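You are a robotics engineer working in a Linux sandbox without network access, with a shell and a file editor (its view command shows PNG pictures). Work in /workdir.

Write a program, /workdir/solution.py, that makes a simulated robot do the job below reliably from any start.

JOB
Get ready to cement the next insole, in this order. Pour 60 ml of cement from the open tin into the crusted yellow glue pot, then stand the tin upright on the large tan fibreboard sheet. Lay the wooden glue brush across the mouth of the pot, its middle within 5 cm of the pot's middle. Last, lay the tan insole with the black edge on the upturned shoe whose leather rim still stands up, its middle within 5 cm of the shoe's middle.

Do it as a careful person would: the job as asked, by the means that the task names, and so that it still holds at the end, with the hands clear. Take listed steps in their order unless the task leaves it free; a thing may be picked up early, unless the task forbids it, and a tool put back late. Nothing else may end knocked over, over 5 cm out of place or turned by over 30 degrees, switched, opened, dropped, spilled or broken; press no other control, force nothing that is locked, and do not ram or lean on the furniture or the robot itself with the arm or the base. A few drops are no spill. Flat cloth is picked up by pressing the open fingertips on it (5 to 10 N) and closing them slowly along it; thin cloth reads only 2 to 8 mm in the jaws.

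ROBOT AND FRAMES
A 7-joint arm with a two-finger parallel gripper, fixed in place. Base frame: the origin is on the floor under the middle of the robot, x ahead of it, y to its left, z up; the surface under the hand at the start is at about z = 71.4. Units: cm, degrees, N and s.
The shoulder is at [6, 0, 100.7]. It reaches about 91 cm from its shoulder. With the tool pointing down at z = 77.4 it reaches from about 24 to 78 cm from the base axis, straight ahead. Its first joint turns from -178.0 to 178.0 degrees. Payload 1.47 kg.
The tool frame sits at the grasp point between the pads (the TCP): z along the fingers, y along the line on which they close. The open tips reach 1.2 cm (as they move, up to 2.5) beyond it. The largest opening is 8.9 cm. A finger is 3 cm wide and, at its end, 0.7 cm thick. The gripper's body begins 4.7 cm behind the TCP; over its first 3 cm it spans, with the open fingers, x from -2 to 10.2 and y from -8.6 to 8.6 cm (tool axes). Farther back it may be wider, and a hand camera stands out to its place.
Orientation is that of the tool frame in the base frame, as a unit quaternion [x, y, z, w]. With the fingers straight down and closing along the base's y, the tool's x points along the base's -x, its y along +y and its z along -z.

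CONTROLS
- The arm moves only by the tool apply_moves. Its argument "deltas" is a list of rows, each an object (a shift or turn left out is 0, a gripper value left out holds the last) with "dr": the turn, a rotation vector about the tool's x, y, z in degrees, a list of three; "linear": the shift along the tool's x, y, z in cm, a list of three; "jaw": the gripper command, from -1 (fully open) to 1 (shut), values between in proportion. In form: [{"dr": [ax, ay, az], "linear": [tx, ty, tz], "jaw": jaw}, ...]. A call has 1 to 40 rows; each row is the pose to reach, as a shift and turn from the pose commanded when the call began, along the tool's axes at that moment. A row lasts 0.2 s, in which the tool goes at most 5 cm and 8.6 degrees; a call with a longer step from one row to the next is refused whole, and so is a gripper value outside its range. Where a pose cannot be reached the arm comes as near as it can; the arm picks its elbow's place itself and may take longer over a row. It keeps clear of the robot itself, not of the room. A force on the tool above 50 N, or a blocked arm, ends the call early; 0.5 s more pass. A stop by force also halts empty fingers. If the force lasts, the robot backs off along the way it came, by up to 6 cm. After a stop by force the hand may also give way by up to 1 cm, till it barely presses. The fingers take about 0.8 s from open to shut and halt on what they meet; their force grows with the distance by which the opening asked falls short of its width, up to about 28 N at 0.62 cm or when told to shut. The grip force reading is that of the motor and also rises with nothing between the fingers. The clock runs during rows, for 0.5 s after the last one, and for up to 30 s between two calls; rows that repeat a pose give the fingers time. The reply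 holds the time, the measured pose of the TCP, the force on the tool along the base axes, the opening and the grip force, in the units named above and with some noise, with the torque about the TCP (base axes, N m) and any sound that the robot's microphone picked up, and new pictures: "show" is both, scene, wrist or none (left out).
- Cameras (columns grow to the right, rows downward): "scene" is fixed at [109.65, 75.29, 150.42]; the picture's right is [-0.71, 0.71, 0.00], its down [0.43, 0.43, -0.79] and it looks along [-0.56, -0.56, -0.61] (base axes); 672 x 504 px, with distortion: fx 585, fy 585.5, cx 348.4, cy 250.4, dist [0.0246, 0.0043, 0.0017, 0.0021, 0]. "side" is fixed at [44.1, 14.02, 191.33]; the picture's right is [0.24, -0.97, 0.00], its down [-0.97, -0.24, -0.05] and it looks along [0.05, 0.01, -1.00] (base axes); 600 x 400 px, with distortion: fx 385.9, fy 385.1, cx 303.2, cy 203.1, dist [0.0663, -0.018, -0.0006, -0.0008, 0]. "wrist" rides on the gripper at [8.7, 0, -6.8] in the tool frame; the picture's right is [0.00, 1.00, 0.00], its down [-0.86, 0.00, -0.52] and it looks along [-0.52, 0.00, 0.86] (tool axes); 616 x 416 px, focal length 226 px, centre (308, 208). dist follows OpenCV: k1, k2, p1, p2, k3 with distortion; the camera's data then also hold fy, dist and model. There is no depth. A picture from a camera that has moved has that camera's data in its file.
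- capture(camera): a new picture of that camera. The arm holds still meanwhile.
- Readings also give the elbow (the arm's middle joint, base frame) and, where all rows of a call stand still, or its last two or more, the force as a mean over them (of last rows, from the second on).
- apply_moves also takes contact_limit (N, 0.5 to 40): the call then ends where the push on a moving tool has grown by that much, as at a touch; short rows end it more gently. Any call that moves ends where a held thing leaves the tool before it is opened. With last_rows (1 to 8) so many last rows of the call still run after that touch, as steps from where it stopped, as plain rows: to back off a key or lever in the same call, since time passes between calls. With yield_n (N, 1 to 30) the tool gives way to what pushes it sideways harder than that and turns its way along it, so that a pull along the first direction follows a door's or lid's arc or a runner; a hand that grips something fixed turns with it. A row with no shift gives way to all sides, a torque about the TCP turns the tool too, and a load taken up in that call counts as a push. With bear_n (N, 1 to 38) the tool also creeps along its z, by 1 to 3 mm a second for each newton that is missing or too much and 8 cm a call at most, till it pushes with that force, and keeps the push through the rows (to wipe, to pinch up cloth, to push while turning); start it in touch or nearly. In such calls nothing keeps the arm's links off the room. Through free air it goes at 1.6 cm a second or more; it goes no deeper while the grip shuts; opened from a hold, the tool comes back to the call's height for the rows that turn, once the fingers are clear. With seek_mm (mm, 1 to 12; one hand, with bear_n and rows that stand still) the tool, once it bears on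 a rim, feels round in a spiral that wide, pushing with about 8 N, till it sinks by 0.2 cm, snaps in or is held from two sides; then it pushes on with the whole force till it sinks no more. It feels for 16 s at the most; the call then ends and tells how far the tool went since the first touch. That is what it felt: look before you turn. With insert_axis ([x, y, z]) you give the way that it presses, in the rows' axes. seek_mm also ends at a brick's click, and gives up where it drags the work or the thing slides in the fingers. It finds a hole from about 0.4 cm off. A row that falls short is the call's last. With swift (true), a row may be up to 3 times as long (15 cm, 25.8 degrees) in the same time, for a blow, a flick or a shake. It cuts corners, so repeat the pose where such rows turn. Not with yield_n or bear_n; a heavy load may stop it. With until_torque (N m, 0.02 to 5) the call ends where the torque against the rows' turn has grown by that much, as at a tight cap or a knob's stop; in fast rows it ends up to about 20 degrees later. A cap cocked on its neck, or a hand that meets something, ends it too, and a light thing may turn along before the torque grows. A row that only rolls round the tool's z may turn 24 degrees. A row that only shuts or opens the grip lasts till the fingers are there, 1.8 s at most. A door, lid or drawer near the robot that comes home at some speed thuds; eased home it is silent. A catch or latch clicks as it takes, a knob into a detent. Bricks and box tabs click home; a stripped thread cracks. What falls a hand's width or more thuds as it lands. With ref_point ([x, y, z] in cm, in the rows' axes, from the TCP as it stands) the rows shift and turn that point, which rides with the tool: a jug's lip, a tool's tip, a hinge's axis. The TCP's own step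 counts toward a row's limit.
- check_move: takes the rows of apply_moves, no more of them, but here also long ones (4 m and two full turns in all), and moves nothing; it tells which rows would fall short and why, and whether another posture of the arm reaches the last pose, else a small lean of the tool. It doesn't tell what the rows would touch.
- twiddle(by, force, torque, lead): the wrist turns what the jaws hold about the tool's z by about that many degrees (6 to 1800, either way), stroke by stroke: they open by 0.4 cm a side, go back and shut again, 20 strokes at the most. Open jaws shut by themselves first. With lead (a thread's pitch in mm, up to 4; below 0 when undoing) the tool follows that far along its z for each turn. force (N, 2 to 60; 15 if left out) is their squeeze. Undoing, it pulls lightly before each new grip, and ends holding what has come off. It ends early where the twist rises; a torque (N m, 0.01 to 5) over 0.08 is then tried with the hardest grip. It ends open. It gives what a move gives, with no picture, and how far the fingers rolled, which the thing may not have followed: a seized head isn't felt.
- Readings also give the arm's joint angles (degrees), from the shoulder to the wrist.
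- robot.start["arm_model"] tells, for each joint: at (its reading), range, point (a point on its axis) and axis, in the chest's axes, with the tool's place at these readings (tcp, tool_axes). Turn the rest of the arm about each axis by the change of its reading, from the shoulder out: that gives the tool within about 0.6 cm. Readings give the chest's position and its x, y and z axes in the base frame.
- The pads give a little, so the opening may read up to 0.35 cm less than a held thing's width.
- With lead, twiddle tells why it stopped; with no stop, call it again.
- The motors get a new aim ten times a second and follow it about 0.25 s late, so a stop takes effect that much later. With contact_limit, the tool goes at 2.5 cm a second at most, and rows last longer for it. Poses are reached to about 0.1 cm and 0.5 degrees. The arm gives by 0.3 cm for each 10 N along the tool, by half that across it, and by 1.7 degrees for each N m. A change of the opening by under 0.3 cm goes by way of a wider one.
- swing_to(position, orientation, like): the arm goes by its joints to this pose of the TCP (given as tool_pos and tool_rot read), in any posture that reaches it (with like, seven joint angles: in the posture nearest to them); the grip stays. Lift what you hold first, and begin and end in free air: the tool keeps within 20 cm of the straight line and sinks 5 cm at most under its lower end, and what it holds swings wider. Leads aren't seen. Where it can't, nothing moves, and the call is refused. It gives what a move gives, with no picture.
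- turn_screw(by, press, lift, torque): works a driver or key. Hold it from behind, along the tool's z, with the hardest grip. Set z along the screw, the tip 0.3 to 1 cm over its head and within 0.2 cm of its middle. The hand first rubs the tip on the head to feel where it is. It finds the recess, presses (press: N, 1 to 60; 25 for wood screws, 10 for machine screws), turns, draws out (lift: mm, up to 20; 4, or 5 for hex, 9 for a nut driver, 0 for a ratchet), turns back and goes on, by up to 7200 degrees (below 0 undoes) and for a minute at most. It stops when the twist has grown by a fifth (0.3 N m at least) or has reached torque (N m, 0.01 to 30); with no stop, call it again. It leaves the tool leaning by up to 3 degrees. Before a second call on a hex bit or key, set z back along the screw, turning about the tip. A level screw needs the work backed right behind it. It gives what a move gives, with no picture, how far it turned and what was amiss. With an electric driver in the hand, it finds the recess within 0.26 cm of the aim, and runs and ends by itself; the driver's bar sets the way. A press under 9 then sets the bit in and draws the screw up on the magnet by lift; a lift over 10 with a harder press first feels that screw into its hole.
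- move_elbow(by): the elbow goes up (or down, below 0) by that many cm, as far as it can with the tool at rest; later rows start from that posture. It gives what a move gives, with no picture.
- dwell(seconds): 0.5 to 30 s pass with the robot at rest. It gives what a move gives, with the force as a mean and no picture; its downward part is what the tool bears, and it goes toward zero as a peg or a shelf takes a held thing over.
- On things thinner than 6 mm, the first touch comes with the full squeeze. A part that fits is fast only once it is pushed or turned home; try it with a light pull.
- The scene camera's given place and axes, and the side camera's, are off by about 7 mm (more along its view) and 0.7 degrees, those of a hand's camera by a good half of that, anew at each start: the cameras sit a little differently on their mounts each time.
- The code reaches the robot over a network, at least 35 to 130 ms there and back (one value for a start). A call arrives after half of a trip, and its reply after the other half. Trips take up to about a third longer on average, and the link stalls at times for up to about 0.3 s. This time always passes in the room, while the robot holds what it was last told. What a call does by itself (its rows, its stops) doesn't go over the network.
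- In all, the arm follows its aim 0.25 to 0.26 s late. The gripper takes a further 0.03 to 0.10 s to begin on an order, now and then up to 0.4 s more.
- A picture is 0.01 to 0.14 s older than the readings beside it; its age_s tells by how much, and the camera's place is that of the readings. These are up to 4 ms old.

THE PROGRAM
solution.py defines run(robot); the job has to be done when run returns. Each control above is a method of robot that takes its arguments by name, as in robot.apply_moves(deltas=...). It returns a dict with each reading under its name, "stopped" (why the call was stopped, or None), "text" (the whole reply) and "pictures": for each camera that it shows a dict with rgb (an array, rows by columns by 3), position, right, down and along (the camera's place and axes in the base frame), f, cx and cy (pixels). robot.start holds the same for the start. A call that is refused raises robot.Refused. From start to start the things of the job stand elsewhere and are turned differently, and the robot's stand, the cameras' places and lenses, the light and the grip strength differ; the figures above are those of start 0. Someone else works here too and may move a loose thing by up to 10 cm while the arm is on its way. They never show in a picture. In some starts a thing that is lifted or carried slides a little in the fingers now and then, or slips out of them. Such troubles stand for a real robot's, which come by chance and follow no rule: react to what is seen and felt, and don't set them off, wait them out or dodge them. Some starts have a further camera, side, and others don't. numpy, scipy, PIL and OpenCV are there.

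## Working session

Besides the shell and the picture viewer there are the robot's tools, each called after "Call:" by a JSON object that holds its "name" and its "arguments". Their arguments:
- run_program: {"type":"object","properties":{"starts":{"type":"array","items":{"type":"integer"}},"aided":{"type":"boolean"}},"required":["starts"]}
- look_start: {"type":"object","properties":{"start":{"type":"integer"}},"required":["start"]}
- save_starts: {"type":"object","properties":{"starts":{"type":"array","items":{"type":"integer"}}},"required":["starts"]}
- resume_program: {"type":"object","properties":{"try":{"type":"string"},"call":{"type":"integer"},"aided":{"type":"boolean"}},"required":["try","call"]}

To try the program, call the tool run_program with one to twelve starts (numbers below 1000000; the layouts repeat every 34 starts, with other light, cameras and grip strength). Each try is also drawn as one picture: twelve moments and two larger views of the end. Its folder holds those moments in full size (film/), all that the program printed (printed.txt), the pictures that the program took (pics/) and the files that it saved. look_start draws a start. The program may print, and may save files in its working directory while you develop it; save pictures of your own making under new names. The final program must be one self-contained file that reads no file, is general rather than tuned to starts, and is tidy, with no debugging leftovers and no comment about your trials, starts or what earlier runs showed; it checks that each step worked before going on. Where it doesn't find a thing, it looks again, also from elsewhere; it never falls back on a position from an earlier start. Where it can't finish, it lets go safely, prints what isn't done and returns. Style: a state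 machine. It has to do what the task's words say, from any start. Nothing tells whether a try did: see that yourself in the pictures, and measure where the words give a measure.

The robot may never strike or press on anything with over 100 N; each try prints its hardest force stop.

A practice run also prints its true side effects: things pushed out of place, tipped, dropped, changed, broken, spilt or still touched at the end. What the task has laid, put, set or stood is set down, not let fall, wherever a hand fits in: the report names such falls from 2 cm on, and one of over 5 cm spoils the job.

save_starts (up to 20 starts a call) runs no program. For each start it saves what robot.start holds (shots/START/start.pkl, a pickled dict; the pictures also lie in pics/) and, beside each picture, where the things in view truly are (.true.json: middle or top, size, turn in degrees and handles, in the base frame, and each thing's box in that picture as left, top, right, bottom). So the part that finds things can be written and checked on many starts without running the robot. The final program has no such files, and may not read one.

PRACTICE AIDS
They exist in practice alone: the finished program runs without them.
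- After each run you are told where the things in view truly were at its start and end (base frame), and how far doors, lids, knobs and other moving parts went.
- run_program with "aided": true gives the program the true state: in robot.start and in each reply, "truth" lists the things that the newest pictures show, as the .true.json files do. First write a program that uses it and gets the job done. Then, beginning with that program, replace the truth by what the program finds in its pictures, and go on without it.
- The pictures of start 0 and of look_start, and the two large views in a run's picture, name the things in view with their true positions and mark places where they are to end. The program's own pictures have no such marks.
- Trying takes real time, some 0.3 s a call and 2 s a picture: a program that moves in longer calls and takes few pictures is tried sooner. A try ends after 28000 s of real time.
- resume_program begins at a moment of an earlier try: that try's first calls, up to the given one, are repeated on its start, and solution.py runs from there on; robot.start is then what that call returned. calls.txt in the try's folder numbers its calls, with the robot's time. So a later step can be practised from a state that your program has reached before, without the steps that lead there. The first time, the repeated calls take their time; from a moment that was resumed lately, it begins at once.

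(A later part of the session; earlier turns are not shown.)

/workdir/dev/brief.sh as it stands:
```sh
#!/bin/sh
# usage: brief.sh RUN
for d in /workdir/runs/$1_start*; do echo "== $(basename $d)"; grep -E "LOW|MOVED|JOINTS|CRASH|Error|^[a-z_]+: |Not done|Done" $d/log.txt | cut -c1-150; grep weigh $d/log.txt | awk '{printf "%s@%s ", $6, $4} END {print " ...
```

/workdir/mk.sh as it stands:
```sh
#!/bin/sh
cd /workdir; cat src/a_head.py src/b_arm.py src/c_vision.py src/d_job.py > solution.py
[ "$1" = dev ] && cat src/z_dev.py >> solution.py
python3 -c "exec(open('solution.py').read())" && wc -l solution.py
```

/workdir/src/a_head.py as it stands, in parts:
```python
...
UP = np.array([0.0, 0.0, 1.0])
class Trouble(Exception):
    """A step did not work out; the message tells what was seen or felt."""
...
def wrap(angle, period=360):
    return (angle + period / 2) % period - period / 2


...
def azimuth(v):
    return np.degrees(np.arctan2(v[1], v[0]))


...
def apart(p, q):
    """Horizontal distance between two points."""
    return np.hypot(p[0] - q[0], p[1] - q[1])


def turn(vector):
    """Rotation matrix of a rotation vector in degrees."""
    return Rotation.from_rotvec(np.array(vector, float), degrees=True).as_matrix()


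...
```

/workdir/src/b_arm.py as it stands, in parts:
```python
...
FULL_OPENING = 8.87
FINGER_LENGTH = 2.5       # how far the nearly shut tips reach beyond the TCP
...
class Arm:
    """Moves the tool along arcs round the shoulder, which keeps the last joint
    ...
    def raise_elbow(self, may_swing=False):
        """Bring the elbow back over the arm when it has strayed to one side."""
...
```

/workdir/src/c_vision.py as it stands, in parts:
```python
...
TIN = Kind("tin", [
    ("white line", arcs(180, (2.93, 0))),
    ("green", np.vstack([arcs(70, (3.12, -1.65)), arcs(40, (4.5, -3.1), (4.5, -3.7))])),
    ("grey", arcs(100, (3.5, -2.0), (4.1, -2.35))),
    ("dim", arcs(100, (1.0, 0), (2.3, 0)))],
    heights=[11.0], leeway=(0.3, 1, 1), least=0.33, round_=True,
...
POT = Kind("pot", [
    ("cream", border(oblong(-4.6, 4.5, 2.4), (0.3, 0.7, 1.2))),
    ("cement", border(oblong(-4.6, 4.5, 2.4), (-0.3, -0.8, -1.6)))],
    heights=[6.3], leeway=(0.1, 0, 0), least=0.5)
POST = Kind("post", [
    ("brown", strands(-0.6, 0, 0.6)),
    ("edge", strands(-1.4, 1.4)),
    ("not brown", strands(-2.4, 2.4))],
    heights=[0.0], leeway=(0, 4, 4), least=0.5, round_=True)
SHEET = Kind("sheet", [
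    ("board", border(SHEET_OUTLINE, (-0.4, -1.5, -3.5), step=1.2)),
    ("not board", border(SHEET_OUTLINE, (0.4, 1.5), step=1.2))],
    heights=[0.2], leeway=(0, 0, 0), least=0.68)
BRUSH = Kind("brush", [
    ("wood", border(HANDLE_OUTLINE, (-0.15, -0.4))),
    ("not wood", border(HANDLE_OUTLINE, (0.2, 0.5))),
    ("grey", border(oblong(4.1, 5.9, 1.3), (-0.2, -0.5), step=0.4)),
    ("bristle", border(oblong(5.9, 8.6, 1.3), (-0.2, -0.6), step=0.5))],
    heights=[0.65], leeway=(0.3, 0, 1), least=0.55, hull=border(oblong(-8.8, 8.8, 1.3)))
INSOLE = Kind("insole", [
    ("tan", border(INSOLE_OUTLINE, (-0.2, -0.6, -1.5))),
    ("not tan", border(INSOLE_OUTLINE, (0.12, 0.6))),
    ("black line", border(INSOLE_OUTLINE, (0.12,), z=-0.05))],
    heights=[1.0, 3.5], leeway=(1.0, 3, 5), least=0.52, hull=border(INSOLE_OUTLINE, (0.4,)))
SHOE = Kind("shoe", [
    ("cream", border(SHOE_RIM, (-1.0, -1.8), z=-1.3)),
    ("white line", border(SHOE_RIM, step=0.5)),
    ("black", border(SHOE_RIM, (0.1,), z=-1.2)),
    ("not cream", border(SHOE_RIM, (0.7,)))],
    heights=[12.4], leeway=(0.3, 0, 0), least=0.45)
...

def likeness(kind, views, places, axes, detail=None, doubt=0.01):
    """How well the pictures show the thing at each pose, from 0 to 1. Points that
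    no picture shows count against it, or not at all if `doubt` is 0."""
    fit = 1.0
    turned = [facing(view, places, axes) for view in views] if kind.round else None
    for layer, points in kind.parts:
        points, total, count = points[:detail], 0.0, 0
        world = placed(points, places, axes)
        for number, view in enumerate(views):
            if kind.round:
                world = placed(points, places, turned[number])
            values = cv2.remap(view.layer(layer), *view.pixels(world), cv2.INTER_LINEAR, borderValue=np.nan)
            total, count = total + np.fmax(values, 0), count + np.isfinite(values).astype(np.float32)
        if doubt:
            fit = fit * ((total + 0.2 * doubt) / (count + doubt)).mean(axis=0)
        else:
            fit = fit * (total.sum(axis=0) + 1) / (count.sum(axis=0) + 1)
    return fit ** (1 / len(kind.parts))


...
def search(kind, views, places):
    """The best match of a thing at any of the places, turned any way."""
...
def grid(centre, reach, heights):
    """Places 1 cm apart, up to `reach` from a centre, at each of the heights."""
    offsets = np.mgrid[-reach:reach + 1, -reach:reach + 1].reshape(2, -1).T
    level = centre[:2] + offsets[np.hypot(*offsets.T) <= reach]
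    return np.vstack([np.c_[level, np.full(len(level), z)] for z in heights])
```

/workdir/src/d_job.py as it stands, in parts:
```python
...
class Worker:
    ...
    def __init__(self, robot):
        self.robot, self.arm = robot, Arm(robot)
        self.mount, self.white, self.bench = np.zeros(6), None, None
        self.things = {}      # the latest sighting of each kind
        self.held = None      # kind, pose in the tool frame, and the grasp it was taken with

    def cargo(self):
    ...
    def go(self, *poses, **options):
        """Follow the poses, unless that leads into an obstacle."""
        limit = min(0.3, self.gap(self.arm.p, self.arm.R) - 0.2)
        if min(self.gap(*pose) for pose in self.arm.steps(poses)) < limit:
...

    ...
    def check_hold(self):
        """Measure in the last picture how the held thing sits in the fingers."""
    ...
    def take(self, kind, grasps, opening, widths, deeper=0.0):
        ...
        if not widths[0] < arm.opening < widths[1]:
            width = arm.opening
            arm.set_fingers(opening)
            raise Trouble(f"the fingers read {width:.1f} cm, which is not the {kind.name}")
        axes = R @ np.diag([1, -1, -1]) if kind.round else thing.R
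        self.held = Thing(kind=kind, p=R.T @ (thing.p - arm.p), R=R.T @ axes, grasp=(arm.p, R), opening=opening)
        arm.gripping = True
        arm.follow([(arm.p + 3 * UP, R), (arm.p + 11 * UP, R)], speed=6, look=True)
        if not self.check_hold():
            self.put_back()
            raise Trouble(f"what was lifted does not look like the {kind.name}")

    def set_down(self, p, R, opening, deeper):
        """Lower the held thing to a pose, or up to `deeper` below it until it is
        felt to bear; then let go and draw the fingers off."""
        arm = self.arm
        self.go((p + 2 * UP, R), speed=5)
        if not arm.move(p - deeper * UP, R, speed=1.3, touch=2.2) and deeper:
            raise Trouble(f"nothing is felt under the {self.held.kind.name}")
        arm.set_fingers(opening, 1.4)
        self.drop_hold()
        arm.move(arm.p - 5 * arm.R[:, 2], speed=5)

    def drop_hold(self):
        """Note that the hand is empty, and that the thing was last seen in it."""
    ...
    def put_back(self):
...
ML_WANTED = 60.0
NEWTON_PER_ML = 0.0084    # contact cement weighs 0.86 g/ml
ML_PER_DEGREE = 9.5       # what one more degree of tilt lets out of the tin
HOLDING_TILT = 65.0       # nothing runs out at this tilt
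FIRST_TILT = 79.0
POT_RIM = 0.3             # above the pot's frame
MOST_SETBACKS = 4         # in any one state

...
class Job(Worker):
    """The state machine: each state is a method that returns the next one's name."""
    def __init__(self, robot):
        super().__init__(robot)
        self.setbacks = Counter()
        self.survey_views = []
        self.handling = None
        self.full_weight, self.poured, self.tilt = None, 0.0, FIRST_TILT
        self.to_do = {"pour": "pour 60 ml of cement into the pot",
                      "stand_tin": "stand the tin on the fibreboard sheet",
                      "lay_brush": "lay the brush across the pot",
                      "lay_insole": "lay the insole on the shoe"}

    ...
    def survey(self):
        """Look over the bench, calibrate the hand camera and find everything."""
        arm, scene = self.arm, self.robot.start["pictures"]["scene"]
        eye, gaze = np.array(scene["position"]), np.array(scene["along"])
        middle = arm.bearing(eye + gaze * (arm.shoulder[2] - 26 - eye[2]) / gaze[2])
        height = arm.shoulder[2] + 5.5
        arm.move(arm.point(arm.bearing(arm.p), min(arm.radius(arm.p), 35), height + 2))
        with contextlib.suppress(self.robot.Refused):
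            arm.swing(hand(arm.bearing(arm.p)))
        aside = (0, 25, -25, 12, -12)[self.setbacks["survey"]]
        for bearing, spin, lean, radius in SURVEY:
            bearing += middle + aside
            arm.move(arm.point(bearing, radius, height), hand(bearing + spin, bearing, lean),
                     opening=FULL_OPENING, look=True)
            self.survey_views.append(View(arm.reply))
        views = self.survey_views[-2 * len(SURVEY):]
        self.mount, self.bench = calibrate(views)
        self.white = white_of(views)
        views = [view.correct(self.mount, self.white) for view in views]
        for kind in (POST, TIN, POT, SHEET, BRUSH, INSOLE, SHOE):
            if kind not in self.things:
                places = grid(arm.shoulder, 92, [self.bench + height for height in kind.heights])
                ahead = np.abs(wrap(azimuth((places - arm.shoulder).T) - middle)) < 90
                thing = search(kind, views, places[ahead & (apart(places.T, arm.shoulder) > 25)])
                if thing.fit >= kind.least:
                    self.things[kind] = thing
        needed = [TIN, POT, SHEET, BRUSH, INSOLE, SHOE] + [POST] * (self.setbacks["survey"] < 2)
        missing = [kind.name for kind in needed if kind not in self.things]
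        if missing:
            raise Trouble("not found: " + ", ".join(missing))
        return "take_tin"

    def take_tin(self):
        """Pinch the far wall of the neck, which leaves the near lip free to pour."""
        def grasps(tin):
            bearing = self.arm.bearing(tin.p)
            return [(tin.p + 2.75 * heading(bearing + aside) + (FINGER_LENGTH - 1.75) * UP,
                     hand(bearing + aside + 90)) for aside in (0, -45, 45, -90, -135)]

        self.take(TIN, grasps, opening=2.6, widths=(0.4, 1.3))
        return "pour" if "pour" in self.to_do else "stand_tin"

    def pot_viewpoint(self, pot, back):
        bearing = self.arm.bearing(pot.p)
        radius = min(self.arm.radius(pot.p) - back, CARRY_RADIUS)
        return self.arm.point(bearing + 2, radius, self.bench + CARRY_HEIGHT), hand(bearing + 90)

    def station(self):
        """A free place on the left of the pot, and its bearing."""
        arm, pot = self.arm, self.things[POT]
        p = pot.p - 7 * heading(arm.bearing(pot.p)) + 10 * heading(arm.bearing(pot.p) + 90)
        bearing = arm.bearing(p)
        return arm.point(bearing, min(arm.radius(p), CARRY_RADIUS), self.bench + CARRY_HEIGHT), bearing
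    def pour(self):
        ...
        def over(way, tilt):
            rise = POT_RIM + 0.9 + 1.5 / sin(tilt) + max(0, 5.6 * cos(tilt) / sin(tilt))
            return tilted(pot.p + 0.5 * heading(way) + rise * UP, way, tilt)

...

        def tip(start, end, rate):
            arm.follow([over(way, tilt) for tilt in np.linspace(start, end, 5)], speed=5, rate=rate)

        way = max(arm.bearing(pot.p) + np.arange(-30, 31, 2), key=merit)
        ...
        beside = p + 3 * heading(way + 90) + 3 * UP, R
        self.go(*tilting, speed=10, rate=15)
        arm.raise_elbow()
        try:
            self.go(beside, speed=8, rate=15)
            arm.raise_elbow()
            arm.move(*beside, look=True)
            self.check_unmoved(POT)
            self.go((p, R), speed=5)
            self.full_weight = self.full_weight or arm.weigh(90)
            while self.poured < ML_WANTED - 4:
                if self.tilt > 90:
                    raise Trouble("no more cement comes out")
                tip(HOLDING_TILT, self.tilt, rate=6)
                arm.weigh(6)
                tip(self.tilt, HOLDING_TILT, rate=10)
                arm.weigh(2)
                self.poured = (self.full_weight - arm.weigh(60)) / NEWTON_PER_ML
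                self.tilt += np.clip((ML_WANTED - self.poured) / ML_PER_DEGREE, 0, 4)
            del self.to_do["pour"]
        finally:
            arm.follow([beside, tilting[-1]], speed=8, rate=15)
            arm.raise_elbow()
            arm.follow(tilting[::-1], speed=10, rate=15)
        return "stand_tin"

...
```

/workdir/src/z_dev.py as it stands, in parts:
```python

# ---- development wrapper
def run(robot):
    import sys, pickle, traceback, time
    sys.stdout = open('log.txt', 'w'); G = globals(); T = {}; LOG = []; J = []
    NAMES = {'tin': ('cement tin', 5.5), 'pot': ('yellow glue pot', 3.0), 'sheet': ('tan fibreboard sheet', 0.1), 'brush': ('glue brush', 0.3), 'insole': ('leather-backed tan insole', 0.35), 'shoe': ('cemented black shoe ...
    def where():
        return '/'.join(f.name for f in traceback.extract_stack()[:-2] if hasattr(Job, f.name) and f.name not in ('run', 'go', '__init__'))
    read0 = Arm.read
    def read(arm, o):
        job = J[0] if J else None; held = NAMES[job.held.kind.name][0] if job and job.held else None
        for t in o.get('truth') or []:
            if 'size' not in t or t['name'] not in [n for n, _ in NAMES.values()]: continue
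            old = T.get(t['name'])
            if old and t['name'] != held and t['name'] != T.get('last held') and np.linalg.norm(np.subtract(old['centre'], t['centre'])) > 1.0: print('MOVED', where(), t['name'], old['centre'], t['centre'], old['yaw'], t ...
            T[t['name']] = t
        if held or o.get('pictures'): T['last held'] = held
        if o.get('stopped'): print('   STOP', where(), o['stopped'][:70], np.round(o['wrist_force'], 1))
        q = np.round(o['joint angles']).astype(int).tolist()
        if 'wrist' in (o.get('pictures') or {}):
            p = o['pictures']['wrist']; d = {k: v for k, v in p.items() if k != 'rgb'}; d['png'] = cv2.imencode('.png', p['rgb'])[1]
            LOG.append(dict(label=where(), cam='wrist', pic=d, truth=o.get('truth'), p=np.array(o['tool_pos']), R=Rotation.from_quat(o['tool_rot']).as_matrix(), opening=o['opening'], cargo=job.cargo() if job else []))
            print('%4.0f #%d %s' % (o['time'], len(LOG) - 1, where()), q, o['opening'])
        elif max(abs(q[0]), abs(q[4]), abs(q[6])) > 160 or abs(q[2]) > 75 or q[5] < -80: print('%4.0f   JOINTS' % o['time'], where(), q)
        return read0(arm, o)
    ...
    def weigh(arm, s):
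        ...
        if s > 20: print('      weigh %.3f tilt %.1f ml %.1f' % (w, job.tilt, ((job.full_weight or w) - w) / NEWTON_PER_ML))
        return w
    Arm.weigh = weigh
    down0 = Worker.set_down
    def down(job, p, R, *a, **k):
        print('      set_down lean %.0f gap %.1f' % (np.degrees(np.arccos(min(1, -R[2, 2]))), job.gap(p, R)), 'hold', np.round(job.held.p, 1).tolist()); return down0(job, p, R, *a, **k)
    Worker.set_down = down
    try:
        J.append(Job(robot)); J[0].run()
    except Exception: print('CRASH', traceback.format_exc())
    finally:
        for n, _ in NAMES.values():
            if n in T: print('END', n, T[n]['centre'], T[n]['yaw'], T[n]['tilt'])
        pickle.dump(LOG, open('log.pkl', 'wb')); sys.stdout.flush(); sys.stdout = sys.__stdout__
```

Call:
{"name": "run_program", "arguments": {"starts": [118,122]}}

```text
start 118: the program ran to its end; ended at 351 s after 31 calls; force stops 0; side effects: cement tin tipped; spilled 106 ml or g; cement tin is still touched; something was spilt; picture: runs/019_start118/film.png
truly, at the start (base frame, cm): cement tin middle [46.1, -3.7, 77.5], turned 12.0 degrees; yellow glue pot middle [47.5, 48.3, 75.3], turned -120.0 degrees; tan fibreboard sheet middle [49.5, 65.6, 72.1], turned -90.0 degrees; glue brush middle [40.9, 14.4, 72.4], turned -90.0 degrees; leather-backed tan insole middle [56.6, 20.0, 75.3], turned -75.0 degrees; cemented black shoe middle [80.0, 3.0, 78.4], turned 90.0 degrees
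truly, at the end (base frame, cm): cement tin middle [37.2, 52.4, 94.6], turned 96.0 degrees; yellow glue pot middle [47.5, 48.3, 75.3], turned -120.0 degrees; tan fibreboard sheet middle [49.5, 65.6, 72.1], turned -90.0 degrees; glue brush middle [40.9, 14.4, 72.4], turned -90.0 degrees; leather-backed tan insole middle [56.6, 20.0, 75.3], turned -75.0 degrees; cemented black shoe middle [80.0, 3.0, 78.4], turned 90.0 degrees; red wire end middle [43.5, 41.1, 72.1], turned -90.0 degrees; blue lighter middle [46.8, 36.5, 72.5], turned -70.0 degrees; shoe tack middle [43.8, 33.0, 72.2], turned -40.0 degrees; clear plastic bag middle [53.9, 42.2, 73.2]; lighter button middle [47.4, 33.1, 72.6], slid to -0.0 (shut 0.0, open 0.4); bent red copper wire middle [50.4, 29.5, 72.3], turned -89.0 degrees; taupe leather offcut middle [63.0, 47.6, 72.2], turned -90.0 degrees; curved fibreboard strip middle [45.3, 20.4, 72.2], turned -90.0 degrees; black 28 cm right-foot rubber sole middle [60.5, 25.2, 74.6], turned -36.0 degrees; black 28 cm right-foot rubber sole middle [61.6, 27.5, 73.0], turned -34.0 degrees
truly, parts that move: lighter button slides from 0 (shut) to 4 (open) mm: -0 at the start, -0 to -0 on the way, -0 at the end; cemented shoe right toe margin turns from 0 (shut) to 72 (open) degrees: 72 at the start, 72 to 72 on the way, 72 at the end; lasting pincers handle turns from 0 (shut) to 32 (open) degrees: 3.9 at the start, 3.9 to 3.9 on the way, 3.9 at the end; cemented shoe right quarter margin turns from 0 (shut) to 72 (open) degrees: 72 at the start, 72 to 72 on the way, 72 at the end; cemented shoe right side margin turns from 0 (shut) to 72 (open) degrees: 72 at the start, 72 to 72 on the way, 72 at the end; cemented shoe right waist margin turns from 0 (shut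) to 72 (open) degrees: 72 at the start, 72 to 72 on the way, 72 at the end; cemented shoe right heel corner margin turns from 0 (shut) to 72 (open) degrees: 72 at the start, 72 to 72 on the way, 72 at the end; left stove knob turns from 0 (shut) to 150 (open) degrees: 0 at the start, 0 to 0 on the way, 0 at the end

start 122: the program ran to its end; ended at 351 s after 31 calls; force stops 0; side effects: cement tin tipped; spilled 103 ml or g; cement tin is still touched; something was spilt; picture: runs/019_start122/film.png
truly, at the start (base frame, cm): cement tin middle [49.8, -16.9, 77.5], turned -74.0 degrees; yellow glue pot middle [52.5, 43.3, 75.3], turned -120.0 degrees; tan fibreboard sheet middle [54.5, 60.6, 72.1], turned -90.0 degrees; glue brush middle [45.9, 9.4, 72.4], turned -90.0 degrees; leather-backed tan insole middle [61.6, 15.0, 75.3], turned -75.0 degrees; cemented black shoe middle [85.0, -2.0, 78.4], turned 90.0 degrees
truly, at the end (base frame, cm): cement tin middle [42.5, 48.0, 94.4], turned -19.0 degrees; yellow glue pot middle [52.5, 43.3, 75.3], turned -120.0 degrees; tan fibreboard sheet middle [54.5, 60.6, 72.1], turned -90.0 degrees; glue brush middle [45.9, 9.4, 72.4], turned -90.0 degrees; leather-backed tan insole middle [61.6, 15.0, 75.3], turned -75.0 degrees; cemented black shoe middle [85.0, -2.0, 78.4], turned 90.0 degrees; red wire end middle [48.5, 36.1, 72.1], turned -90.0 degrees; blue lighter middle [51.8, 31.5, 72.5], turned -70.0 degrees; shoe tack middle [48.8, 28.0, 72.2], turned -40.0 degrees; clear plastic bag middle [58.9, 37.2, 73.2]; lighter button middle [52.4, 28.1, 72.6], slid to -0.0 (shut 0.0, open 0.4); bent red copper wire middle [55.4, 24.5, 72.3], turned -89.0 degrees; taupe leather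 offcut middle [68.0, 42.6, 72.2], turned -90.0 degrees; curved fibreboard strip middle [50.3, 15.4, 72.2], turned -90.0 degrees; black 28 cm right-foot rubber sole middle [65.5, 20.2, 74.6], turned -36.0 degrees; pink foam offcut middle [71.6, 42.7, 72.1], turned -90.0 degrees
truly, parts that move: lighter button slides from 0 (shut) to 4 (open) mm: -0 at the start, -0 to -0 on the way, -0 at the end; lasting pincers handle turns from 0 (shut) to 32 (open) degrees: 3.9 at the start, 3.9 to 3.9 on the way, 3.9 at the end; left stove knob turns from 0 (shut) to 150 (open) degrees: 0 at the start, 0 to 0 on the way, 0 at the end; tack pulling nippers handle turns from 0 (shut) to 32 (open) degrees: 4 at the start, 4 to 4 on the way, 4 at the end; cemented shoe right quarter margin turns from 0 (shut) to 72 (open) degrees: 72 at the start, 72 to 72 on the way, 72 at the end; cemented shoe right heel corner margin turns from 0 (shut) to 72 (open) degrees: 72 at the start, 72 to 72 on the way, 72 at the end
```

```bash
cd /workdir; grep -h -E "EXP|STOP|: " runs/019_*/log.txt
```

```text
EXP 2.6425 1.685 0.9575
EXP 2.64 1.7325 0.9075000000000002
```

```bash
cd /workdir && python3 - <<'E'
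def sub(path,*pairs):
    s=open(path).read()
    for a,b in pairs:
        assert s.count(a)==1,(s.count(a),a)
        s=s.replace(a,b)
    open(path,'w').write(s)
sub('src/c_vision.py',
('''def likeness(kind, views, places, axes, detail=None, doubt=0.01):
    """How well the pictures show the thing at each pose, from 0 to 1. Points that
    no picture shows count against it, or not at all if `doubt` is 0."""''','''def likeness(kind, views, places, axes, detail=None):
    """How well the pictures show the thing at each pose, from 0 to 1, judged by
    `detail` points of each part. A point that no picture shows counts as 0.2."""'''),
('''        if doubt:
            fit = fit * ((total + 0.2 * doubt) / (count + doubt)).mean(axis=0)
        else:
            fit = fit * (total.sum(axis=0) + 1) / (count.sum(axis=0) + 1)
''','''        fit = fit * ((total + 0.002) / (count + 0.01)).mean(axis=0)
'''))
sub('src/d_job.py',
('''        self.held = None      # kind, pose in the tool frame, and the grasp it was taken with
''','''        self.handling = None  # the kind that is being picked up, carried or set down
        self.held = None      # its pose in the tool frame, and the grasp it was taken with
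'''),
('''        self.handling = None
        self.full_weight''','''        self.full_weight'''),
('''NEWTON_PER_ML = 0.0084    # contact cement weighs 0.86 g/ml
ML_PER_DEGREE = 9.5       # what one more degree of tilt lets out of the tin
''','''NEWTON_PER_ML = 0.0089    # the cement weighs 0.9 g/ml
ML_PER_DEGREE = 5.0       # what one more degree of tilt lets out in a spell
AFTERFLOW = 0.3           # what a second spell at the same tilt lets out, against the first
'''),
('MOST_SETBACKS = 4 ','MOST_SETBACKS = 5 '),
('''        aside = (0, 25, -25, 12, -12)[self.setbacks["survey"]]''','''        aside = (0, 25, -25, 12, -12, 40)[self.setbacks["survey"]]'''),
('''        for kind in (POST, TIN, POT, SHEET, BRUSH, INSOLE, SHOE):
            if kind not in self.things:
                places = grid(arm.shoulder, 92, [self.bench + height for height in kind.heights])
                ahead = np.abs(wrap(azimuth((places - arm.shoulder).T) - middle)) < 90
                thing = search(kind, views, places[ahead & (apart(places.T, arm.shoulder) > 25)])
                if thing.fit >= kind.least:
                    self.things[kind] = thing
        needed = [TIN, POT, SHEET, BRUSH, INSOLE, SHOE] + [POST] * (self.setbacks["survey"] < 2)
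        missing = [kind.name for kind in needed if kind not in self.things]
        if missing:
            raise Trouble("not found: " + ", ".join(missing))
        return "take_tin"
''','''
        def seek(kind, centre, reach):
            places = grid(centre, reach, [self.bench + height for height in kind.heights])
            ahead = np.abs(wrap(azimuth((places - arm.shoulder).T) - middle)) < 90
            thing = search(kind, views, places[ahead & (apart(places.T, arm.shoulder) > 25)])
            if thing.fit < kind.least:
                raise Trouble(f"the {kind.name} is not to be seen")
            return thing

        for kind in (TIN, POT, SHEET, BRUSH, INSOLE, SHOE):
            self.things[kind] = self.things.get(kind) or seek(kind, arm.shoulder, 92)
        self.things[POST] = seek(POST, self.things[POT].p, 24)
        return "take_tin"
'''),
('(FINGER_LENGTH - 1.75) * UP','(FINGER_LENGTH - 1.92) * UP'),
('''        return "pour" if "pour" in self.to_do else "stand_tin"
''','''        return "pour" if "pour" in self.to_do else "stand_tin"

    def neck_depth(self):
        """How deep the tin's neck is between the fingers in the last picture."""
        self.check_hold()
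        return FINGER_LENGTH - self.held.p[2]

    def regrip_tin(self):
        """Stand the tin where it was taken from, to take it with a fresh grip."""
        self.put_back()
        raise Trouble("the tin had slid down in the fingers")
'''),
('''        self.check_hold()
        arm.raise_elbow(may_swing=True)

        def tilted''','''        if self.neck_depth() < 1.35 and self.setbacks["regrip_tin"] < 3:
            return "regrip_tin"
        arm.raise_elbow(may_swing=True)

        def tilted'''),
('rise = POT_RIM + 0.9 +','rise = POT_RIM + 1.3 +'),
('''        def tip(start, end, rate):
            arm.follow([over(way, tilt) for tilt in np.linspace(start, end, 5)], speed=5, rate=rate)
''','''        def tip(start, end, **options):
            arm.follow([over(way, tilt) for tilt in np.linspace(start, end, 5)], speed=5, **options)
'''),
('''            self.go((p, R), speed=5)
            self.full_weight = self.full_weight or arm.weigh(90)
            while self.poured < ML_WANTED - 4:
                if self.tilt > 90:
                    raise Trouble("no more cement comes out")
                tip(HOLDING_TILT, self.tilt, rate=6)
                arm.weigh(6)
                tip(self.tilt, HOLDING_TILT, rate=10)
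                arm.weigh(2)
                self.poured = (self.full_weight - arm.weigh(60)) / NEWTON_PER_ML
                self.tilt += np.clip((ML_WANTED - self.poured) / ML_PER_DEGREE, 0, 4)
''','''            self.check_hold()
            self.go(over(way, HOLDING_TILT), speed=5, look=True)
            while self.poured < ML_WANTED - 2.5:
                if self.neck_depth() < 0.85:
                    return "regrip_tin"
                if self.tilt > 90:
                    raise Trouble("no more cement comes out")
                self.full_weight = self.full_weight or arm.weigh(150)
                tip(HOLDING_TILT, self.tilt, rate=6)
                arm.weigh(6)
                tip(self.tilt, HOLDING_TILT, rate=10, look=True)
                arm.weigh(2)
                before, self.poured = self.poured, (self.full_weight - arm.weigh(90)) / NEWTON_PER_ML
                more = 0.85 * (ML_WANTED - self.poured) - AFTERFLOW * (self.poured - before)
                self.tilt += np.clip(more / ML_PER_DEGREE, -1, 4)
'''),
)
E
cat >> src/z_dev.py <<'E'
E
python3 - <<'E'
s=open('/workdir/src/z_dev.py').read()
s=s.replace('''        if o.get('stopped'):''','''        if held and held in T and arm.gripping:
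            z = (Rotation.from_quat(o['tool_rot']).as_matrix().T @ (np.array(T[held]['centre']) - o['tool_pos']))[2] - 5.5 * ('tin' in held)
            if abs(z - T.get('z', 99)) > 0.3: print('   HOLD %.1f' % z, held, where(), T[held]['tilt']); T['z'] = z
        else: T.pop('z', 0)
        if o.get('stopped'):''')
s=s.replace('''    try:
        J.append(Job(robot)); J[0].run()
''','''    import os; number = int(os.getcwd().rsplit('start', 1)[-1].split('/')[0]) if 'start' in os.getcwd() else 0
    plan = PLANS.get(number, ''); print('PLAN', number, plan)
    if 'quick' in plan:
        fake = iter([2.6, 2.6 - 0.29, 2.6 - 0.53, 2.6 - 0.56])
        Arm.weigh = lambda arm, s: (weigh0(arm, min(s, 6)), next(fake) if s > 20 else 0)[1]
    survey0 = Job.survey
    def survey(job):
        state = survey0(job)
        for word in plan.split():
            if word.startswith('off:'):
                _, name, dx, dy, da = word.split(':'); t = job.things[G[name]]
                t.p = t.p + [float(dx), float(dy), 0]; t.R = turn(float(da) * UP) @ t.R; t.yaw += float(da)
            if word.startswith('from:'): state = word[5:]
        return state
    Job.survey = survey
    for word in plan.split():
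        if word.startswith('until:'): setattr(Job, word[6:], lambda job: 'done')
    follow0 = Arm.follow; slips = [w.split(':')[1:] for w in plan.split() if w.startswith('slip:')]
    def follow(arm, poses, *a, **k):
        job = J[0]
        for s in slips:
            if job.held and arm.gripping and job.held.kind is G[s[0]]:
                slips.remove(s); follow0(arm, [(arm.p + float(s[1]) * UP, arm.R)], speed=6)
                w = arm.opening + 1.2
                arm.robot.apply_moves(deltas=[{'jaw': 1 - 2 * w / FULL_OPENING, 'linear': [0, 0, -0.4 * i]} for i in range(1, 5)])
                arm.read(arm.robot.apply_moves(deltas=[{'jaw': 1}] * 3))
        return follow0(arm, poses, *a, **k)
    Arm.follow = follow
    depth0 = Job.neck_depth; calls = [0]
    def neck_depth(job):
        d = depth0(job); calls[0] += 1; print('      depth %.2f' % d)
        return 0.5 if 'shallow:%d' % calls[0] in plan.split() else d
    Job.neck_depth = neck_depth
    try:
        J.append(Job(robot)); J[0].run()
''')
s=s.replace("# ---- development wrapper\n","""# ---- development wrapper
PLANS = {
 204: 'quick slip:TIN:3 shallow:1 shallow:4 until:take_brush',
 205: 'from:take_brush slip:BRUSH:3 slip:INSOLE:3',
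 216: 'from:take_brush slip:BRUSH:6 slip:INSOLE:6',
 213: 'quick off:TIN:-6:7:0 off:POT:-5:-7:20 off:SHEET:6:-6:-20 off:BRUSH:6:-7:25 off:INSOLE:-7:-6:-20 off:SHOE:-5:8:15',
 217: 'quick off:TIN:7:-6:0 off:POT:-3:8:-20 off:SHEET:-6:6:20 off:BRUSH:-3:9:-25 off:INSOLE:7:6:20 off:SHOE:4:-8:-15',
 237: 'from:take_brush slip:BRUSH:2 slip:INSOLE:2 slip:INSOLE:4',
}
""")
open('/workdir/src/z_dev.py','w').write(s)
E
./mk.sh dev; sed -i 's/LOW|MOVED|JOINTS/PLAN [0-9]+ .|HOLD|LOW|MOVED|JOINTS/' dev/brief.sh
```

```text
1136 solution.py
```

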